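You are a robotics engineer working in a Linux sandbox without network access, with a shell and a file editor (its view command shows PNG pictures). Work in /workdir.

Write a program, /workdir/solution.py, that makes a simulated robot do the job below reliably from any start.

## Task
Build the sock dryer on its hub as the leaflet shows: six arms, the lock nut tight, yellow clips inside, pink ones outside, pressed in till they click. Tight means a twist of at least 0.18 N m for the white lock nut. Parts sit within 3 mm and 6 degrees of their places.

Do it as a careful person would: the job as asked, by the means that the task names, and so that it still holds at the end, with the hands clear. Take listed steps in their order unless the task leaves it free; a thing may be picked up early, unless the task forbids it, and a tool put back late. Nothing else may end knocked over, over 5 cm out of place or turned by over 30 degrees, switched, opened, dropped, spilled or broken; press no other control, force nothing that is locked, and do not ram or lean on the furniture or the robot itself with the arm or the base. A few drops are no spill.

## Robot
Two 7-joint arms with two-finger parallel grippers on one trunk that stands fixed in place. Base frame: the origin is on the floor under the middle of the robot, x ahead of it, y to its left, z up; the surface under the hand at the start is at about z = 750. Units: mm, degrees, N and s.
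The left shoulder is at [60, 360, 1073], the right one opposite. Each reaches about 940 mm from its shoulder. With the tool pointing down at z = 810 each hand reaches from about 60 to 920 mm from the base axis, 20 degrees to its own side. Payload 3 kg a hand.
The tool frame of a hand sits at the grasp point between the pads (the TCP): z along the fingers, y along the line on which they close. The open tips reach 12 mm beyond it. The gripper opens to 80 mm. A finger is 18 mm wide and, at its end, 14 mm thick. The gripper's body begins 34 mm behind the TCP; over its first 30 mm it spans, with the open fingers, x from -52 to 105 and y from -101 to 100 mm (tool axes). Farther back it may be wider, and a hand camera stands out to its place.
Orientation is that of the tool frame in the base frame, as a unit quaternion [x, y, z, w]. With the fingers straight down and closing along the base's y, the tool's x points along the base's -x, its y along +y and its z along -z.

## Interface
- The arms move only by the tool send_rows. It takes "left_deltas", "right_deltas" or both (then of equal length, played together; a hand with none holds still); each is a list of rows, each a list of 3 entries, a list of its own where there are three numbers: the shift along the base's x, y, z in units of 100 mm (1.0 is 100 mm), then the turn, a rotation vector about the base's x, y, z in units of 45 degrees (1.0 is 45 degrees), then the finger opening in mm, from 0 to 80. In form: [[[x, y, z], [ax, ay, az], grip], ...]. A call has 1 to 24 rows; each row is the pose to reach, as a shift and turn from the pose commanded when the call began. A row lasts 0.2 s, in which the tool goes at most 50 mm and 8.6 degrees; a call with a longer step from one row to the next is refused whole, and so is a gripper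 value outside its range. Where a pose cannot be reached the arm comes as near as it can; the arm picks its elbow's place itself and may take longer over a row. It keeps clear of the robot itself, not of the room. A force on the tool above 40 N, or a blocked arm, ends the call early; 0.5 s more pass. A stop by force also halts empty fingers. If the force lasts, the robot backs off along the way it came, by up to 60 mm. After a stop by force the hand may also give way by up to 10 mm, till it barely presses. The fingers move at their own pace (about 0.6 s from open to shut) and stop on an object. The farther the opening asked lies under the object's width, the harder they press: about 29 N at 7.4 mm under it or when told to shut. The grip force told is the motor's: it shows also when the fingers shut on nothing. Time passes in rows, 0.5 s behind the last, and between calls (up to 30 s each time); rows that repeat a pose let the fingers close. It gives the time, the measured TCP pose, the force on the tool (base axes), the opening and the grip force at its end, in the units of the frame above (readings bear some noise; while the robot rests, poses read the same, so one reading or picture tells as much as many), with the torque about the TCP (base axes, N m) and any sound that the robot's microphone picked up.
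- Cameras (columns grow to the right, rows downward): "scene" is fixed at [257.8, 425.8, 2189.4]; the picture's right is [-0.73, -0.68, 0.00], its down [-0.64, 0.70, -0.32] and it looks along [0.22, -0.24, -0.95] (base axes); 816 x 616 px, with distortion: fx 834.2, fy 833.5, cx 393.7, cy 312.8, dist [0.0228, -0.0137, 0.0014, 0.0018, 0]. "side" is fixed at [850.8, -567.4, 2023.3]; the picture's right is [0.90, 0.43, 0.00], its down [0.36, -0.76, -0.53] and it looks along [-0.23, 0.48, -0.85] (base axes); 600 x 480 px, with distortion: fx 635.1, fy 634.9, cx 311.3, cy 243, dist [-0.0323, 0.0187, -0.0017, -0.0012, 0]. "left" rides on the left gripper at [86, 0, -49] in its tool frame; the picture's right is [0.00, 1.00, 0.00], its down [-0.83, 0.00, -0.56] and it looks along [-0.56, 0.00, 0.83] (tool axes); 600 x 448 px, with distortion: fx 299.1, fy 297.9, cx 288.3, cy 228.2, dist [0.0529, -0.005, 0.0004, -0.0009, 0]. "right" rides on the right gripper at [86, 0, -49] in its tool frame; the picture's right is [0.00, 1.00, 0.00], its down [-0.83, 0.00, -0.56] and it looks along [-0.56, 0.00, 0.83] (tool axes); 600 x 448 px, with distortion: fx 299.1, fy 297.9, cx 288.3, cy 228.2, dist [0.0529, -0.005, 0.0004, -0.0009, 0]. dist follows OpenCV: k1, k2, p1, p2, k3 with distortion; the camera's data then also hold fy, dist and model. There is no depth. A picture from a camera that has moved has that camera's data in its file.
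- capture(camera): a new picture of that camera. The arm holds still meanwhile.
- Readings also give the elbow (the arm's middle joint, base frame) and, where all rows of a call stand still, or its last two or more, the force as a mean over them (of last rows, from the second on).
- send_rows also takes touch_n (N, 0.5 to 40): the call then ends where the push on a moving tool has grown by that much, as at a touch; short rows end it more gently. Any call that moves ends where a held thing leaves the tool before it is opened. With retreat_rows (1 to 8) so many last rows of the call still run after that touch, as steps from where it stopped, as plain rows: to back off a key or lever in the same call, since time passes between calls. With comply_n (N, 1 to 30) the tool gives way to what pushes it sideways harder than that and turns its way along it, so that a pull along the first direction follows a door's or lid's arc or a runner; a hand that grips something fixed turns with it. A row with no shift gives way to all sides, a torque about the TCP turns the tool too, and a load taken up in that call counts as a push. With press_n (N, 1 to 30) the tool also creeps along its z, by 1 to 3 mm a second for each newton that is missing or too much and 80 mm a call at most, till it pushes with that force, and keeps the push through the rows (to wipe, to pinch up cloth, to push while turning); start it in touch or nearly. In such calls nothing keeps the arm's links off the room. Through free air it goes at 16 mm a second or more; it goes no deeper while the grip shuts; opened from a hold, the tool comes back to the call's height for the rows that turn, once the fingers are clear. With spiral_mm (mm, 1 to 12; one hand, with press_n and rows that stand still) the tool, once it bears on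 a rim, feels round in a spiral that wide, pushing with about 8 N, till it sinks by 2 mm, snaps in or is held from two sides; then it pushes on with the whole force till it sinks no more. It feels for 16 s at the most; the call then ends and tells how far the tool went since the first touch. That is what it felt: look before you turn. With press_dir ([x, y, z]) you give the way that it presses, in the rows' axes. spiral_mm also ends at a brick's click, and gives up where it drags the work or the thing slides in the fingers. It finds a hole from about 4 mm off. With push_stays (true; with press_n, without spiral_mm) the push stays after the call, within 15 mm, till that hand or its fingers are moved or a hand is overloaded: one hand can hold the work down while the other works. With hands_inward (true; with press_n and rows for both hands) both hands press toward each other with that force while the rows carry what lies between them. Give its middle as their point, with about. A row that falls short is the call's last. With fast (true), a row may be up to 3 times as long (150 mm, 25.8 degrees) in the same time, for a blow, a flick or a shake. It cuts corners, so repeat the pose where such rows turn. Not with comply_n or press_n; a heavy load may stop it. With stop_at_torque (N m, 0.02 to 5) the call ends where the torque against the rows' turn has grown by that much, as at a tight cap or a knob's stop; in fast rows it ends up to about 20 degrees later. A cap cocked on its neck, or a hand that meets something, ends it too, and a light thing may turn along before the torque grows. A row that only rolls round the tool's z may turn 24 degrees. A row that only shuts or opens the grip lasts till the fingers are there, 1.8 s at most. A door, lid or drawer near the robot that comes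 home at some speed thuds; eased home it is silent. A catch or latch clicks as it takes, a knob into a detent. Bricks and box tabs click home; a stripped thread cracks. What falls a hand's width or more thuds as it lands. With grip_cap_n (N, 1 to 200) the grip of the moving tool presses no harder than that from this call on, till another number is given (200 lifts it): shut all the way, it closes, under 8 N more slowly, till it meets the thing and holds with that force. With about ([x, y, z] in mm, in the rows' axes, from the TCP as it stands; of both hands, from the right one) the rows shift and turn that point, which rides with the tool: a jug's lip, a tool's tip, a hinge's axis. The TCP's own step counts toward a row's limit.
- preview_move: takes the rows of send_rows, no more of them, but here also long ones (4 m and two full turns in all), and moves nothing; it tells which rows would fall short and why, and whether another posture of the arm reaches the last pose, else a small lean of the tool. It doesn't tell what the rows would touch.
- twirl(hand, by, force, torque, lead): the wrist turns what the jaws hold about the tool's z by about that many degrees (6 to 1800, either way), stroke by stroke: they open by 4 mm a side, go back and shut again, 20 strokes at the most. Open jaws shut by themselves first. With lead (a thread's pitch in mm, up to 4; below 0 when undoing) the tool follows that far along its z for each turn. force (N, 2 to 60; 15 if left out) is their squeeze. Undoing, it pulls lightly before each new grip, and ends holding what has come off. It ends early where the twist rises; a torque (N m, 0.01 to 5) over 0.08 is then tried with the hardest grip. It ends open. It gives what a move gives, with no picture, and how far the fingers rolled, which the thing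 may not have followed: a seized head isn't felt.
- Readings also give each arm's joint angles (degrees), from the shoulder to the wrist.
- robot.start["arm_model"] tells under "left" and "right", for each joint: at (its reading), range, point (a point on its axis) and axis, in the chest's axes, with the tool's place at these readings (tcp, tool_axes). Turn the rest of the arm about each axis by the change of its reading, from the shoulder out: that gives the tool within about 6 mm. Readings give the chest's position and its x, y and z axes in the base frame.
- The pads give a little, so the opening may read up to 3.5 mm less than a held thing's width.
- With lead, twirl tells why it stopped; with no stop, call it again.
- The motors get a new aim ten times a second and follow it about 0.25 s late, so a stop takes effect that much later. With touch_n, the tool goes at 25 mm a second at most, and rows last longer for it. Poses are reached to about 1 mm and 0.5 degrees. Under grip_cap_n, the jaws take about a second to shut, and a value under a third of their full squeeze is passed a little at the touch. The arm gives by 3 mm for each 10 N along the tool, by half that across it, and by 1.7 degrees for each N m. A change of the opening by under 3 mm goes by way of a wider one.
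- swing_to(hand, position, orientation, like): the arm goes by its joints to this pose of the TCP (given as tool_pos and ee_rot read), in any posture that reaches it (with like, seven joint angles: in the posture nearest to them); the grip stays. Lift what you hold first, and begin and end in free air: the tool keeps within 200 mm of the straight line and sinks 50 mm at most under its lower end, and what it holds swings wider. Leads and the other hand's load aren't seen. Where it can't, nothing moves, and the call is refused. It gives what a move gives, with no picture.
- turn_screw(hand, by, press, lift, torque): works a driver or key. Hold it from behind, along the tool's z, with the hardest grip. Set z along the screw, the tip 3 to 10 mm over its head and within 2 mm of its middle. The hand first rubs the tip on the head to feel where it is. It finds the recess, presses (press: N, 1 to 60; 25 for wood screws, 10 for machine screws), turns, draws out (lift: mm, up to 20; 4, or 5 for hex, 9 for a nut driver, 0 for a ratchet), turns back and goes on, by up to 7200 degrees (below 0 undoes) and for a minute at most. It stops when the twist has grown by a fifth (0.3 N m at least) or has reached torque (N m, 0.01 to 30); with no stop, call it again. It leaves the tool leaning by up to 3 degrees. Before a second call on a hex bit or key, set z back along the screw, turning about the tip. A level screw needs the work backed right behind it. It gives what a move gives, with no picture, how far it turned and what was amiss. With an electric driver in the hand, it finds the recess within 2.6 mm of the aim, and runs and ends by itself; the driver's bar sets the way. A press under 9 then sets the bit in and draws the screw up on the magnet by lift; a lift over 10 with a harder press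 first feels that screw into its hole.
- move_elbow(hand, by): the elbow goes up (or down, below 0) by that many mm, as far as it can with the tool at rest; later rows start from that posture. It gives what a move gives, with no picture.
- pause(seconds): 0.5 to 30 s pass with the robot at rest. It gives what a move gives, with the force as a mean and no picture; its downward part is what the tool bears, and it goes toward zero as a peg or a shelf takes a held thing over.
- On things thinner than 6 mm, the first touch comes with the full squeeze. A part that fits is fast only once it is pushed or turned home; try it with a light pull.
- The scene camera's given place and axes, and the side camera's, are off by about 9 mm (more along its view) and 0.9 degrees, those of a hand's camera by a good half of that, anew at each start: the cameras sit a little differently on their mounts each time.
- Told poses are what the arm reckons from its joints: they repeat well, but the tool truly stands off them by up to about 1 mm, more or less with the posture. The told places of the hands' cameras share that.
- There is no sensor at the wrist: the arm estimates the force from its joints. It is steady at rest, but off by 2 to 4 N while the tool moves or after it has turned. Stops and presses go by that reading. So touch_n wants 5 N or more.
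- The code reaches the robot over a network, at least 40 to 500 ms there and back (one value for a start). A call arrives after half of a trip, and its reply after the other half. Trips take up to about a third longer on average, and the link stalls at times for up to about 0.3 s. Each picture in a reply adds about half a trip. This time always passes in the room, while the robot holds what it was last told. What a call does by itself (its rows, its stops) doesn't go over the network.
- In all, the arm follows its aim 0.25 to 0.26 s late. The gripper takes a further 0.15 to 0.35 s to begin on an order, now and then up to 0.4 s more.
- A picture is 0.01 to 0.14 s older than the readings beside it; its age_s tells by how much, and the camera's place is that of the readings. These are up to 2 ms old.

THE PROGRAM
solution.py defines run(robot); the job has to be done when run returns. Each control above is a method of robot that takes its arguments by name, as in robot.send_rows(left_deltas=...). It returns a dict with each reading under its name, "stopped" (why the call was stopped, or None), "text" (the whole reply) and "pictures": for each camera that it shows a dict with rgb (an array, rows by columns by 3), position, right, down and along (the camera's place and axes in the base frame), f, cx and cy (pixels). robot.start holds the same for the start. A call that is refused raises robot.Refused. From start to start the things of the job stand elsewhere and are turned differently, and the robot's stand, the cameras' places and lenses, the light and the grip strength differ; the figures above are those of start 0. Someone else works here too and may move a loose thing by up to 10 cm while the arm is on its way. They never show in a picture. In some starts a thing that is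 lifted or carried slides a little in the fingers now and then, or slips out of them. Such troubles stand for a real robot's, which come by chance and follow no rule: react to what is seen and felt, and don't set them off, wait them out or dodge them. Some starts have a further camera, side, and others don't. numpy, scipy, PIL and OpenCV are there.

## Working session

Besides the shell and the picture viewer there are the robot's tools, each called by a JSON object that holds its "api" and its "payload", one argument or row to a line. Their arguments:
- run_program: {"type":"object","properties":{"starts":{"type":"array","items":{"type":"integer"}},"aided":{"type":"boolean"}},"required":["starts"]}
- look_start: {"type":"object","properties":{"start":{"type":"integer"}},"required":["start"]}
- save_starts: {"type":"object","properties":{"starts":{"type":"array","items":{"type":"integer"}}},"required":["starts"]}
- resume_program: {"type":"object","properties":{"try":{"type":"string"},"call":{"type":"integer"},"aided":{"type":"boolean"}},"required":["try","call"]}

Start 0 reads:
time_s: 0.0
left_tool_pos: [637.5, 257.4, 1109.5]
left_ee_rot: [0.0, 1.0, 0.0, 0.0]
left_ft_force: [0.0, 0.0, 0.0]
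left_wrist_torque: [0.0, 0.0, 0.0]
left_opening: 79.9
left_finger_force: 0.1
left_joint angles: [7.1, 5.2, 3.1, 106.2, -0.3, 68.5, 10.3]
left_elbow: [169.0, 341.8, 1380.2]
right_tool_pos: [527.7, -184.4, 1153.1]
right_ee_rot: [0.0, 1.0, 0.0, 0.0]
right_ft_force: [0.0, 0.0, 0.0]
right_wrist_torque: [0.0, 0.0, 0.0]
right_opening: 79.9
right_finger_force: 0.1
right_joint angles: [13.5, -11.1, 6.6, 118.8, 1.3, 72.3, 19.5]
right_elbow: [76.9, -345.9, 1399.0]
chest position: [0.1, -0.1, 1073.0]
chest axes: [[1.0, -0.0002, 0.0], [0.0002, 1.0, 0.0], [0.0, 0.0, 1.0]]
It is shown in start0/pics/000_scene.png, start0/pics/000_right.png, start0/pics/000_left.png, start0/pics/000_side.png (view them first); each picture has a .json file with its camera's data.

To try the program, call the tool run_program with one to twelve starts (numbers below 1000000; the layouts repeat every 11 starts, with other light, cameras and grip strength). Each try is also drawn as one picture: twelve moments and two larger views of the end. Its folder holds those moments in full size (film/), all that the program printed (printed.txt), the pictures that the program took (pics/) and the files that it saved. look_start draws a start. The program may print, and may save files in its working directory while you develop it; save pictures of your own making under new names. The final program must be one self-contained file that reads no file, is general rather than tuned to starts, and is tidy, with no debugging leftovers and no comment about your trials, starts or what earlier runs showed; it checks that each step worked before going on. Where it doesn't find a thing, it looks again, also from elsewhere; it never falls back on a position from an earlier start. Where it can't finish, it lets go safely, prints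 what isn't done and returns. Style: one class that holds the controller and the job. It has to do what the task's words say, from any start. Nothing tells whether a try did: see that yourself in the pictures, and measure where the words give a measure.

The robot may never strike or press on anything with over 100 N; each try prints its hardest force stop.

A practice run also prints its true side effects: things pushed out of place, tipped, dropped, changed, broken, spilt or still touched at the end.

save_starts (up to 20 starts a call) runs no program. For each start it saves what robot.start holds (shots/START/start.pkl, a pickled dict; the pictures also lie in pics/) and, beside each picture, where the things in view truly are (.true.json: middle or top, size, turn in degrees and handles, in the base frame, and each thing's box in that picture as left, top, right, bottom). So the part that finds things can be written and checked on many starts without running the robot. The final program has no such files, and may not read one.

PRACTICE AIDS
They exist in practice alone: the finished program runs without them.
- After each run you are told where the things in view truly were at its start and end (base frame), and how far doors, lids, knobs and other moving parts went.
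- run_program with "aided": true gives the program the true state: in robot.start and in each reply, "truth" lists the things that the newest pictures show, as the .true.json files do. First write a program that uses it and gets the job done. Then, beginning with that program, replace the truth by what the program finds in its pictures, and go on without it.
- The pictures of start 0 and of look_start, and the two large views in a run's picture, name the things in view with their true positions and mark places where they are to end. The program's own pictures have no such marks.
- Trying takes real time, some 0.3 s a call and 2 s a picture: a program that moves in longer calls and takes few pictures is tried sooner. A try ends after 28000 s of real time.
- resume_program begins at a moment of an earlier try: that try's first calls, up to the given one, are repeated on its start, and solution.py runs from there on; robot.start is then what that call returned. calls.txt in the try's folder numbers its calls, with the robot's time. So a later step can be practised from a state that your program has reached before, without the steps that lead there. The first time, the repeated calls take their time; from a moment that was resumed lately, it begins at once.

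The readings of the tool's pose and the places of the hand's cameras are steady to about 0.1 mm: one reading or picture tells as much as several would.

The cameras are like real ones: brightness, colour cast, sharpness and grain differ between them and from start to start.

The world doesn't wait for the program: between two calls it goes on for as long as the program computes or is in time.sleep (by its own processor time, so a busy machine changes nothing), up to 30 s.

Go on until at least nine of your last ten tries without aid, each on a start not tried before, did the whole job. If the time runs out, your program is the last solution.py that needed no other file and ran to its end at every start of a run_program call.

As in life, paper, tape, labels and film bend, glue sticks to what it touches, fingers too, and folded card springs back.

```bash
cd /workdir; ls -laR . | head -50; cat start0/pics/*.json; nproc; free -g; python3 -c "import cv2, scipy, numpy; print(cv2.__version__, scipy.__version__, numpy.__version__)"; python3 --version; pip list 2>/dev/null
```

```text
.:
total 16
drwxr-xr-x  4 agent agent 4096 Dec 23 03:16 .
drwxr-xr-x 22 root  root  4096 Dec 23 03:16 ..
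drwxr-xr-x  2 agent agent 4096 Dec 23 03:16 pics
drwxr-xr-x  3 agent agent 4096 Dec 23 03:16 start0

./pics:
total 8
drwxr-xr-x 2 agent agent 4096 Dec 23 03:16 .
drwxr-xr-x 4 agent agent 4096 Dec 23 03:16 ..

./start0:
total 12
drwxr-xr-x 3 agent agent 4096 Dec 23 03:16 .
drwxr-xr-x 4 agent agent 4096 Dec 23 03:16 ..
drwxr-xr-x 2 agent agent 4096 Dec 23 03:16 pics

./start0/pics:
total 1868
drwxr-xr-x 2 agent agent   4096 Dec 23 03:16 .
drwxr-xr-x 3 agent agent   4096 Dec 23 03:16 ..
-rw-r--r-- 1 agent agent    270 Jan  1  1970 000_left.json
-rw-r--r-- 1 agent agent 323891 Jan  1  1970 000_left.png
-rw-r--r-- 1 agent agent    272 Jan  1  1970 000_right.json
-rw-r--r-- 1 agent agent 394334 Jan  1  1970 000_right.png
-rw-r--r-- 1 agent agent    273 Jan  1  1970 000_scene.json
-rw-r--r-- 1 agent agent 661629 Jan  1  1970 000_scene.png
-rw-r--r-- 1 agent agent    276 Jan  1  1970 000_side.json
-rw-r--r-- 1 agent agent 498690 Jan  1  1970 000_side.png
{"position": [551.0, 257.5, 1158.2], "right": [-0.0009, 1.0, 0.0006], "down": [0.8267, 0.0004, 0.5626], "along": [0.5626, 0.001, -0.8267], "f": 299.1, "cx": 288.3, "cy": 228.2, "fy": 297.9, "dist": [0.0529, -0.005, 0.0004, -0.0009, 0], "model": "radial", "age_s": 0.017}{"position": [442.5, -184.3, 1201.7], "right": [0.0001, 1.0, 0.0002], "down": [0.8272, -0.0002, 0.5619], "along": [0.5619, 0.0002, -0.8273], "f": 299.1, "cx": 288.3, "cy": 228.2, "fy": 297.9, "dist": [0.0529, -0.005, 0.0004, -0.0009, 0], "model": "radial", "age_s": 0.037}{"position": [257.8, 425.8, 2189.4], "right": [-0.7347, -0.6784, 0.0], "down": [-0.6426, 0.6959, -0.3206], "along": [0.2175, -0.2355, -0.9472], "f": 834.2, "cx": 393.7, "cy": 312.8, "fy": 833.5, "dist": [0.0228, -0.0137, 0.0014, 0.0018, 0], "model": "radial", "age_s": 0.1}{"position": [850.8, -567.4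, 2023.3], "right": [0.9021, 0.4316, 0.0], "down": [0.3649, -0.7628, -0.5338], "along": [-0.2304, 0.4816, -0.8456], "f": 635.1, "cx": 311.3, "cy": 243.0, "fy": 634.9, "dist": [-0.0323, 0.0187, -0.0017, -0.0012, 0], "model": "radial", "age_s": 0.067}2
               total        used        free      shared  buff/cache   available
Mem:               3           0           3           0           0           3
Swap:              0           0           0
4.12.0 1.16.1 2.3.5
Python 3.13.15
```

View /workdir/start0/pics/000_scene.png

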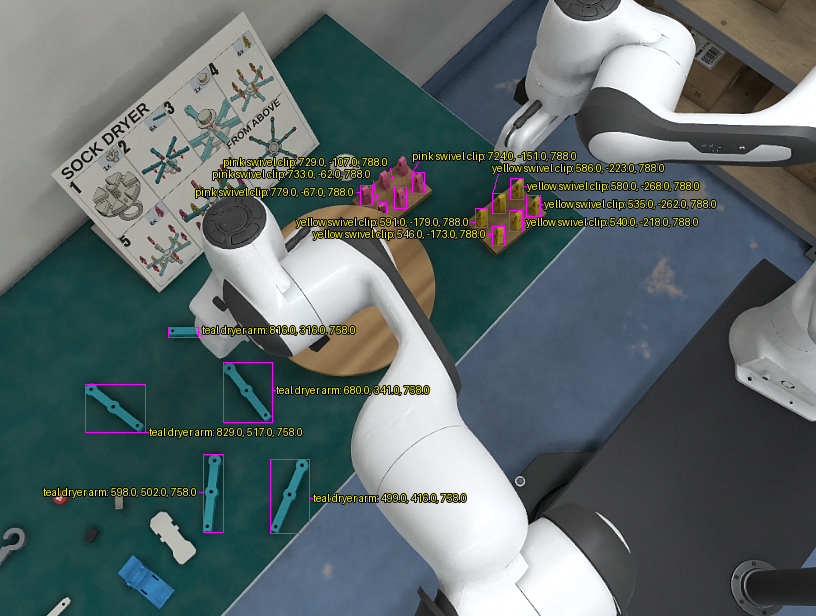

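View /workdir/start0/pics/000_right.png

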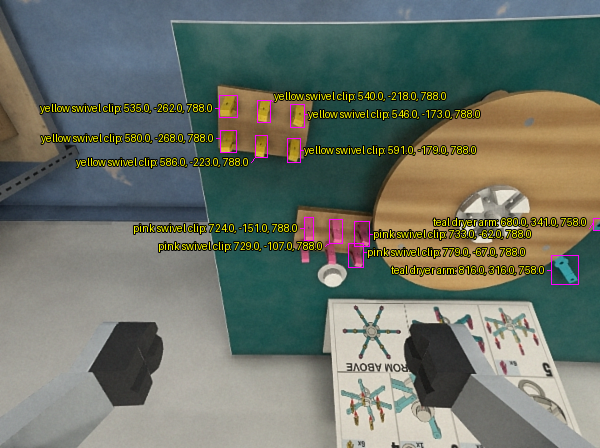

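View /workdir/start0/pics/000_left.png

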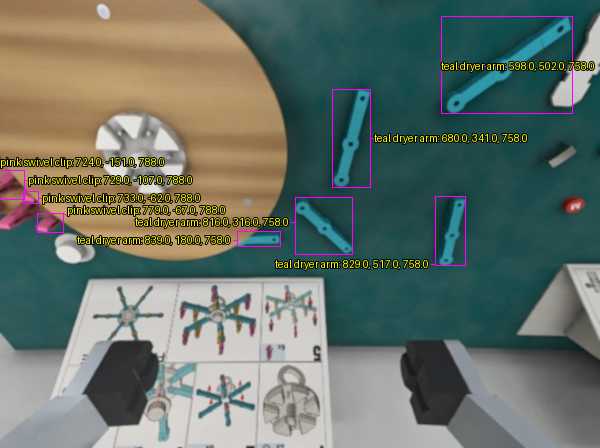

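View /workdir/start0/pics/000_side.png

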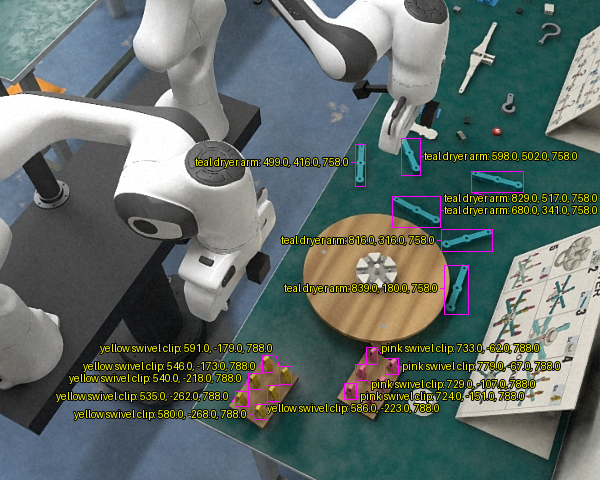

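{"api": "save_starts", "payload": {
  "starts": [0,1,2,3,4,5,6,7,8,9,10]
}}

```text
shots/0: start.pkl, pics/000_scene.true.json, pics/000_right.true.json, pics/000_left.true.json, pics/000_side.true.json
shots/1: start.pkl, pics/000_scene.true.json, pics/000_right.true.json, pics/000_left.true.json, pics/000_side.true.json
shots/2: start.pkl, pics/000_scene.true.json, pics/000_right.true.json, pics/000_left.true.json, pics/000_side.true.json
shots/3: start.pkl, pics/000_scene.true.json, pics/000_right.true.json, pics/000_left.true.json, pics/000_side.true.json
shots/4: start.pkl, pics/000_scene.true.json, pics/000_right.true.json, pics/000_left.true.json, pics/000_side.true.json
shots/5: start.pkl, pics/000_scene.true.json, pics/000_right.true.json, pics/000_left.true.json, pics/000_side.true.json
shots/6: start.pkl, pics/000_scene.true.json, pics/000_right.true.json, pics/000_left.true.json, pics/000_side.true.json
shots/7: start.pkl, pics/000_scene.true.json, pics/000_right.true.json, pics/000_left.true.json, pics/000_side.true.json
shots/8: start.pkl, pics/000_scene.true.json, pics/000_right.true.json, pics/000_left.true.json, pics/000_side.true.json
shots/9: start.pkl, pics/000_scene.true.json, pics/000_right.true.json, pics/000_left.true.json, pics/000_side.true.json
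shots/10: start.pkl, pics/000_scene.true.json, pics/000_right.true.json, pics/000_left.true.json, pics/000_side.true.json
```

```bash
cd /workdir; ls -R shots/0 shots/1; cat shots/0/pics/000_side.true.json; echo; python3 -c "
import pickle
d=pickle.load(open('shots/0/start.pkl','rb'))
for k,v in d.items():
    if k=='pictures':
        for c,p in v.items(): print(c,{a:(b if a!='rgb' else b.shape) for a,b in p.items()})
    else: print(k,':',v)
"
```

```text
shots/0:
pics
start.pkl

shots/0/pics:
000_left.json
000_left.png
000_left.true.json
000_right.json
000_right.png
000_right.true.json
000_scene.json
000_scene.png
000_scene.true.json
000_side.json
000_side.png
000_side.true.json

shots/1:
pics
start.pkl

shots/1/pics:
000_left.json
000_left.png
000_left.true.json
000_right.json
000_right.png
000_right.true.json
000_scene.json
000_scene.png
000_scene.true.json
000_side.json
000_side.png
000_side.true.json
{"time_s": 0.0, "things": [{"name": "teal dryer arm", "centre": [839.0, 180.0, 758.0], "size": [126.0, 21.0, 16.0], "yaw": -88.0, "tilt": 0, "foot_top_z": [750.0, 766.0], "box": [444, 265, 468, 314]}, {"name": "teal dryer arm", "centre": [680.0, 341.0, 758.0], "size": [126.0, 21.0, 16.0], "yaw": -8.0, "tilt": 0, "foot_top_z": [750.0, 766.0], "box": [392, 196, 440, 227]}, {"name": "teal dryer arm", "centre": [598.0, 502.0, 758.0], "size": [126.0, 21.0, 16.0], "yaw": -49.0, "tilt": 0, "foot_top_z": [750.0, 766.0], "box": [401, 138, 420, 175]}, {"name": "teal dryer arm", "centre": [816.0, 316.0, 758.0], "size": [126.0, 21.0, 16.0], "yaw": -136.0, "tilt": 0, "foot_top_z": [750.0, 766.0], "box": [441, 229, 492, 251]}, {"name": "teal dryer arm", "centre": [499.0, 416.0, 758.0], "size": [126.0, 21.0, 16.0], "yaw": -69.0, "tilt": 0, "foot_top_z": [750.0, 766.0], "box": [355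, 144, 365, 186]}, {"name": "teal dryer arm", "centre": [829.0, 517.0, 758.0], "size": [126.0, 21.0, 16.0], "yaw": 6.0, "tilt": 0, "foot_top_z": [750.0, 766.0], "box": [471, 171, 523, 192]}, {"name": "yellow swivel clip", "centre": [546.0, -173.0, 788.0], "size": [23.0, 13.0, 63.0], "yaw": -22.0, "tilt": 0, "foot_top_z": [757.0, 820.0], "box": [262, 355, 273, 372]}, {"name": "yellow swivel clip", "centre": [540.0, -218.0, 788.0], "size": [23.0, 13.0, 63.0], "yaw": -11.0, "tilt": 0, "foot_top_z": [757.0, 820.0], "box": [248, 373, 261, 389]}, {"name": "yellow swivel clip", "centre": [535.0, -262.0, 788.0], "size": [23.0, 13.0, 63.0], "yaw": 0.0, "tilt": 0, "foot_top_z": [757.0, 820.0], "box": [235, 391, 248, 406]}, {"name": "yellow swivel clip", "centre": [591.0, -179.0, 788.0], "size": [23.0, 13.0, 63.0], "yaw": -19.0, "tilt": 0, "foot_top_z": [757.0, 820.0], "box": [279, 366, 291, 384]}, {"name": "yellow swivel clip", "centre": [586.0, -223.0, 788.0], "size": [23.0, 13.0, 63.0], "yaw": -8.0, "tilt": 0, "foot_top_z": [757.0, 820.0], "box": [267, 385, 279, 401]}, {"name": "yellow swivel clip", "centre": [580.0, -268.0, 788.0], "size": [23.0, 13.0, 63.0], "yaw": 3.0, "tilt": 0, "foot_top_z": [757.0, 820.0], "box": [253, 404, 267, 419]}, {"name": "pink swivel clip", "centre": [733.0, -62.0, 788.0], "size": [23.0, 13.0, 63.0], "yaw": -21.0, "tilt": 0, "foot_top_z": [757.0, 820.0], "box": [366, 347, 377, 364]}, {"name": "pink swivel clip", "centre": [729.0, -107.0, 788.0], "size": [23.0, 13.0, 63.0], "yaw": -10.0, "tilt": 0, "foot_top_z": [757.0, 820.0], "box": [355, 364, 367, 380]}, {"name": "pink swivel clip", "centre": [724.0, -151.0, 788.0], "size": [23.0, 13.0, 63.0], "yaw": 1.0, "tilt": 0, "foot_top_z": [757.0, 820.0], "box": [344, 383, 356, 399]}, {"name": "pink swivel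 clip", "centre": [779.0, -67.0, 788.0], "size": [23.0, 13.0, 63.0], "yaw": -18.0, "tilt": 0, "foot_top_z": [757.0, 820.0], "box": [385, 358, 398, 374]}]}
stopped : None
text : time_s: 0.0
left_tool_pos: [637.5, 257.4, 1109.5]
left_ee_rot: [0.0, 1.0, 0.0, 0.0]
left_ft_force: [0.0, 0.0, 0.0]
left_wrist_torque: [0.0, 0.0, 0.0]
left_opening: 79.9
left_finger_force: 0.1
left_joint angles: [7.1, 5.2, 3.1, 106.2, -0.3, 68.5, 10.3]
left_elbow: [169.0, 341.8, 1380.2]
right_tool_pos: [527.7, -184.4, 1153.1]
right_ee_rot: [0.0, 1.0, 0.0, 0.0]
right_ft_force: [0.0, 0.0, 0.0]
right_wrist_torque: [0.0, 0.0, 0.0]
right_opening: 79.9
right_finger_force: 0.1
right_joint angles: [13.5, -11.1, 6.6, 118.8, 1.3, 72.3, 19.5]
right_elbow: [76.9, -345.9, 1399.0]
chest position: [0.1, -0.1, 1073.0]
chest axes: [[1.0, -0.0002, 0.0], [0.0002, 1.0, 0.0], [0.0, 0.0, 1.0]]
time_s : 0.0
left_tool_pos : [637.5, 257.4, 1109.5]
left_ee_rot : [0.0, 1.0, 0.0, 0.0]
left_ft_force : [0.0, 0.0, 0.0]
left_wrist_torque : [0.0, 0.0, 0.0]
left_opening : 79.9
left_finger_force : 0.1
left_joint angles : [7.1, 5.2, 3.1, 106.2, -0.3, 68.5, 10.3]
left_elbow : [169.0, 341.8, 1380.2]
right_tool_pos : [527.7, -184.4, 1153.1]
right_ee_rot : [0.0, 1.0, 0.0, 0.0]
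right_ft_force : [0.0, 0.0, 0.0]
right_wrist_torque : [0.0, 0.0, 0.0]
right_opening : 79.9
right_finger_force : 0.1
right_joint angles : [13.5, -11.1, 6.6, 118.8, 1.3, 72.3, 19.5]
right_elbow : [76.9, -345.9, 1399.0]
chest position : [0.1, -0.1, 1073.0]
chest axes : [[1.0, -0.0002, 0.0], [0.0002, 1.0, 0.0], [0.0, 0.0, 1.0]]
scene {'position': array([ 257.8,  425.8, 2189.4]), 'right': array([-0.7347, -0.6784,  0.    ]), 'down': array([-0.6426,  0.6959, -0.3206]), 'along': array([ 0.2175, -0.2355, -0.9472]), 'f': 834.2, 'cx': 393.7, 'cy': 312.8, 'fy': 833.5, 'dist': array([ 0.0228, -0.0137,  0.0014,  0.0018,  0.    ]), 'model': 'radial', 'age_s': 0.1, 'rgb': (616, 816, 3)}
right {'position': array([ 442.5, -184.3, 1201.7]), 'right': array([1.e-04, 1.e+00, 2.e-04]), 'down': array([ 8.272e-01, -2.000e-04,  5.619e-01]), 'along': array([ 5.619e-01,  2.000e-04, -8.273e-01]), 'f': 299.1, 'cx': 288.3, 'cy': 228.2, 'fy': 297.9, 'dist': array([ 0.0529, -0.005 ,  0.0004, -0.0009,  0.    ]), 'model': 'radial', 'age_s': 0.037, 'rgb': (448, 600, 3)}
left {'position': array([ 551. ,  257.5, 1158.2]), 'right': array([-9.e-04,  1.e+00,  6.e-04]), 'down': array([8.267e-01, 4.000e-04, 5.626e-01]), 'along': array([ 0.5626,  0.001 , -0.8267]), 'f': 299.1, 'cx': 288.3, 'cy': 228.2, 'fy': 297.9, 'dist': array([ 0.0529, -0.005 ,  0.0004, -0.0009,  0.    ]), 'model': 'radial', 'age_s': 0.017, 'rgb': (448, 600, 3)}
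side {'position': array([ 850.8, -567.4, 2023.3]), 'right': array([0.9021, 0.4316, 0.    ]), 'down': array([ 0.3649, -0.7628, -0.5338]), 'along': array([-0.2304,  0.4816, -0.8456]), 'f': 635.1, 'cx': 311.3, 'cy': 243.0, 'fy': 634.9, 'dist': array([-0.0323,  0.0187, -0.0017, -0.0012,  0.    ]), 'model': 'radial', 'age_s': 0.067, 'rgb': (480, 600, 3)}
arm_model : {'left': {'at': [7.13, 5.22, 3.05, 106.24, -0.32, 68.53, 10.34], 'range': [[-164.0, 164.0], [-99.0, 99.0], [-164.0, 164.0], [6.0, 174.0], [-164.0, 164.0], [-33.0, 179.0], [-209.0, 119.0]], 'point': [[60.0, 360.0, 0.0], [60.0, 360.0, 0.0], [88.5, 356.4, 314.7], [169.4, 341.9, 307.2], [550.8, 273.1, 243.5], [550.8, 273.1, 243.5], [637.4, 257.4, 136.6]], 'axis': [[0.0, 0.0, -1.0], [0.1241, 0.9923, 0.0], [-0.0903, 0.0113, -0.9959], [0.1766, 0.9843, -0.0048], [-0.9158, 0.1661, 0.3657], [0.1786, 0.9839, 0.0003], [-0.0003, -0.0003, 1.0]], 'slides': [False, False, False, False, False, False, False], 'tcp': [637.5, 257.5, 36.6], 'tool_axes': [[-1.0, -0.0009, -0.0003], [-0.0009, 1.0, 0.0003], [0.0003, 0.0003, -1.0]]}, 'right': {'at': [13.46, -11.06, 6.58, 118.76, 1.33, 72.26, 19.52], 'range': [[-164.0, 164.0], [-99.0, 99.0], [-164.0, 164.0], [6.0, 174.0], [-164.0, 164.0], [-33.0, 179.0], [-209.0, 119.0]], 'point': [[60.0, -360.0, 0.0], [60.0, -360.0, 0.0], [1.0, -374.1, 310.1], [77.0, -346.2, 325.9], [444.8, -213.8, 287.2], [444.8, -213.8, 287.2], [527.7, -184.4, 180.2]], 'axis': [[0.0, 0.0, 1.0], [-0.2328, 0.9725, 0.0], [-0.1866, -0.0447, 0.9814], [-0.3407, 0.9399, -0.022], [0.8976, 0.3182, -0.3051], [-0.3341, 0.9425, 0.0001], [-0.0004, -0.0001, -1.0]], 'slides': [False, False, False, False, False, False, False], 'tcp': [527.7, -184.4, 80.2], 'tool_axes': [[-1.0, 0.0, 0.0004], [0.0, 1.0, -0.0001], [-0.0004, -0.0001, -1.0]]}}
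```

{"api": "look_start", "payload": {
  "start": 1
}}

```text
time_s: 0.0
left_tool_pos: [531.9, 209.6, 1149.3]
left_ee_rot: [0.0, 1.0, 0.0, 0.0]
left_ft_force: [0.0, 0.0, 0.0]
left_wrist_torque: [0.0, 0.0, 0.0]
left_opening: 79.9
left_finger_force: 0.1
left_joint angles: [10.9, -11.7, 6.2, 120.1, 1.3, 71.6, 16.6]
left_elbow: [73.8, 348.0, 1399.0]
right_tool_pos: [507.1, -246.5, 1081.8]
right_ee_rot: [0.0, 1.0, 0.0, 0.0]
right_ft_force: [0.0, 0.0, 0.0]
right_wrist_torque: [0.0, 0.0, 0.0]
right_opening: 79.9
right_finger_force: 0.1
right_joint angles: [6.1, -15.4, 7.7, 133.7, 2.3, 61.5, 12.5]
right_elbow: [54.1, -349.9, 1399.0]
chest position: [-0.0, 0.1, 1072.8]
chest axes: [[1.0, -0.0002, 0.0], [0.0002, 1.0, 0.0], [0.0, 0.0, 1.0]]
pictures: runs/002_start1/pics/000_scene.png, runs/002_start1/pics/000_right.png, runs/002_start1/pics/000_left.png, runs/002_start1/pics/000_side.png
```

```bash
cd /workdir; mkdir -p v; python3 -c "
import cv2, numpy as np
ims=[cv2.imread(f'shots/{i}/pics/000_scene.png') for i in range(11)]
print([im.shape for im in ims])
for k in range(3):
    a=[cv2.resize(im,(816,616)) for im in ims[4*k:4*k+4]]
    while len(a)<4: a.append(a[0]*0)
    cv2.imwrite(f'v/sc{k}.png',np.vstack([np.hstack(a[:2]),np.hstack(a[2:])]))
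import pickle
for i in range(11):
    d=pickle.load(open(f'shots/{i}/start.pkl','rb'))
    print(i,d['chest position'],d['chest axes'],d['left_tool_pos'],d['right_tool_pos'])
    for c,p in d['pictures'].items(): print('   ',c,p['position'],p['along'],p['f'],p['rgb'].shape)
"
```

```text
[(616, 816, 3), (616, 816, 3), (616, 816, 3), (616, 816, 3), (616, 816, 3), (616, 816, 3), (616, 816, 3), (616, 816, 3), (616, 816, 3), (616, 816, 3), (616, 816, 3)]
0 [0.1, -0.1, 1073.0] [[1.0, -0.0002, 0.0], [0.0002, 1.0, 0.0], [0.0, 0.0, 1.0]] [637.5, 257.4, 1109.5] [527.7, -184.4, 1153.1]
    scene [ 257.8  425.8 2189.4] [ 0.2175 -0.2355 -0.9472] 834.2 (616, 816, 3)
    right [ 442.5 -184.3 1201.7] [ 5.619e-01  2.000e-04 -8.273e-01] 299.1 (448, 600, 3)
    left [ 551.   257.5 1158.2] [ 0.5626  0.001  -0.8267] 299.1 (448, 600, 3)
    side [ 850.8 -567.4 2023.3] [-0.2304  0.4816 -0.8456] 635.1 (480, 600, 3)
1 [-0.0, 0.1, 1072.8] [[1.0, -0.0002, 0.0], [0.0002, 1.0, 0.0], [0.0, 0.0, 1.0]] [531.9, 209.6, 1149.3] [507.1, -246.5, 1081.8]
    scene [ 625.2  319.  1814.4] [-0.2208 -0.2417 -0.9449] 580.4 (616, 816, 3)
    right [ 422.4 -245.4 1129.8] [ 5.626e-01 -2.000e-04 -8.267e-01] 299.1 (448, 600, 3)
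    left [ 445.   209.6 1197.6] [ 5.622e-01  2.000e-04 -8.269e-01] 299.1 (448, 600, 3)
    side [-135.1 1241.8 1998.6] [ 0.3819 -0.6377 -0.669 ] 635.1 (480, 600, 3)
2 [0.0, 0.1, 1072.9] [[1.0, -0.0002, 0.0], [0.0002, 1.0, 0.0], [0.0, 0.0, 1.0]] [636.5, 117.3, 1151.1] [560.4, -413.7, 1086.5]
    scene [ 254.2  376.6 2151.8] [ 0.2373 -0.3132 -0.9196] 834.2 (616, 816, 3)
    right [ 473.4 -413.  1134.9] [ 5.623e-01 -7.000e-04 -8.270e-01] 299.1 (448, 600, 3)
    left [ 550.8  117.  1199.7] [ 5.622e-01 -6.000e-04 -8.270e-01] 299.1 (448, 600, 3)
    side [ 931.4  539.2 1674.5] [-0.2847 -0.5083 -0.8127] 416.1 (480, 600, 3)
3 [0.0, -0.1, 1073.1] [[1.0, -0.0002, 0.0], [0.0002, 1.0, 0.0], [0.0, 0.0, 1.0]] [507.0, 135.7, 1100.4] [417.2, -344.9, 1078.0]
    scene [ 273.7  340.5 2127.7] [ 0.1869 -0.2886 -0.939 ] 777.8 (616, 816, 3)
    right [ 330.2 -344.  1126.3] [ 0.5646  0.0017 -0.8254] 299.1 (448, 600, 3)
    left [ 421.   135.1 1148.7] [ 5.632e-01 -3.000e-04 -8.264e-01] 299.1 (448, 600, 3)
    side [ 184.4  638.  1399.8] [ 0.3949 -0.705  -0.5891] 519.4 (480, 600, 3)
4 [0.2, 0.1, 1073.0] [[1.0, -0.0002, 0.0], [0.0002, 1.0, 0.0], [0.0, 0.0, 1.0]] [523.6, 208.4, 1133.6] [584.6, -293.3, 1081.0]
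    scene [ 229.5  364.2 2212.6] [ 0.2065 -0.1896 -0.9599] 784.2 (616, 816, 3)
    right [ 498.7 -294.7 1129.5] [ 0.5619 -0.0009 -0.8272] 299.1 (448, 600, 3)
    left [ 438.4  208.9 1181.9] [ 5.612e-01 -7.000e-04 -8.277e-01] 299.1 (448, 600, 3)
    side [ 838.1 -543.5 1673.4] [-0.1942  0.5563 -0.808 ] 434.5 (480, 600, 3)
5 [0.1, 0.0, 1073.1] [[1.0, 0.0, 0.0], [0.0, 1.0, 0.0], [0.0, 0.0, 1.0]] [408.1, 40.2, 1067.0] [548.1, -394.1, 1082.9]
    scene [ 419.3  -70.8 1868.1] [ 0.1481 -0.0298 -0.9885] 678.1 (616, 816, 3)
    right [ 463.  -393.4 1131.7] [ 5.633e-01  4.000e-04 -8.262e-01] 299.1 (448, 600, 3)
    left [ 321.3   40.4 1115.4] [ 5.632e-01  1.000e-04 -8.264e-01] 299.1 (448, 600, 3)
    side [ 746.  -653.2 1618. ] [-0.2552  0.5342 -0.8059] 504.8 (480, 600, 3)
6 [0.0, -0.1, 1073.0] [[1.0, 0.0, 0.0], [0.0, 1.0, 0.0], [0.0, 0.0, 1.0]] [631.4, 132.0, 1116.8] [565.2, -274.9, 1155.7]
    scene [ 787.   430.9 2161.2] [-0.2175 -0.3652 -0.9052] 790.9 (616, 816, 3)
    right [ 479.7 -276.1 1203.7] [ 0.5633  0.0014 -0.8262] 299.1 (448, 600, 3)
    left [ 545.7  132.6 1165.4] [ 0.5626  0.0011 -0.8267] 299.1 (448, 600, 3)
    side [-125.9 -839.6 1766.2] [ 0.5108  0.5328 -0.6747] 635.1 (480, 600, 3)
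7 [-0.0, -0.2, 1073.1] [[1.0, -0.0002, 0.0], [0.0002, 1.0, 0.0], [0.0, 0.0, 1.0]] [513.8, 202.2, 1128.0] [453.3, -246.1, 1146.9]
    scene [ -34.8   65.1 1867.1] [ 0.3257 -0.0354 -0.9448] 693.9 (616, 816, 3)
    right [ 367.1 -247.1 1195.3] [ 0.5613  0.002  -0.8276] 299.1 (448, 600, 3)
    left [ 429.   202.9 1176.6] [ 0.5608  0.002  -0.8279] 299.1 (448, 600, 3)
    side [  -1.8 1162.4 1639.2] [ 0.3131 -0.7696 -0.5565] 635.1 (480, 600, 3)
8 [0.0, 0.2, 1073.0] [[1.0, -0.0002, 0.0], [0.0002, 1.0, 0.0], [0.0, 0.0, 1.0]] [657.5, 129.9, 1083.3] [463.8, -293.7, 1073.8]
    scene [ 542.2 -329.3 1850.7] [ 0.0088  0.161  -0.9869] 564.0 (616, 816, 3)
    right [ 377.9 -292.7 1122.4] [ 5.632e-01  5.000e-04 -8.263e-01] 299.1 (448, 600, 3)
    left [ 570.5  129.4 1131.8] [ 0.5637 -0.0018 -0.8259] 299.1 (448, 600, 3)
    side [  501.3 -1036.6  1800.9] [ 0.1161  0.6915 -0.713 ] 635.1 (480, 600, 3)
9 [-0.1, 0.2, 1073.2] [[1.0, -0.0002, 0.0], [0.0002, 1.0, 0.0], [0.0, 0.0, 1.0]] [495.3, 164.4, 1094.9] [558.2, -417.7, 1095.4]
    scene [ 235.4  399.9 2187.6] [ 0.2144 -0.3017 -0.929 ] 834.2 (616, 816, 3)
    right [ 473.1 -417.2 1144. ] [ 5.612e-01 -8.000e-04 -8.277e-01] 299.1 (448, 600, 3)
    left [ 408.5  164.8 1143.4] [ 5.610e-01 -4.000e-04 -8.278e-01] 299.1 (448, 600, 3)
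    side [ 658.9  656.2 1660.8] [-0.0875 -0.5869 -0.805 ] 443.4 (480, 600, 3)
10 [0.1, -0.1, 1073.1] [[1.0, 0.0, 0.0], [0.0, 1.0, 0.0], [0.0, 0.0, 1.0]] [534.0, 168.9, 1090.9] [546.0, -367.3, 1060.1]
    scene [ 366.7 -159.3 1823.6] [ 0.1913  0.0681 -0.9792] 628.6 (616, 816, 3)
    right [ 459.5 -366.3 1108.6] [ 0.561  -0.0027 -0.8277] 299.1 (448, 600, 3)
    left [ 448.   168.4 1139.5] [ 0.5623 -0.0038 -0.8269] 299.1 (448, 600, 3)
    side [ 822.  -694.  1520.4] [-0.2883  0.6152 -0.7338] 464.9 (480, 600, 3)
```

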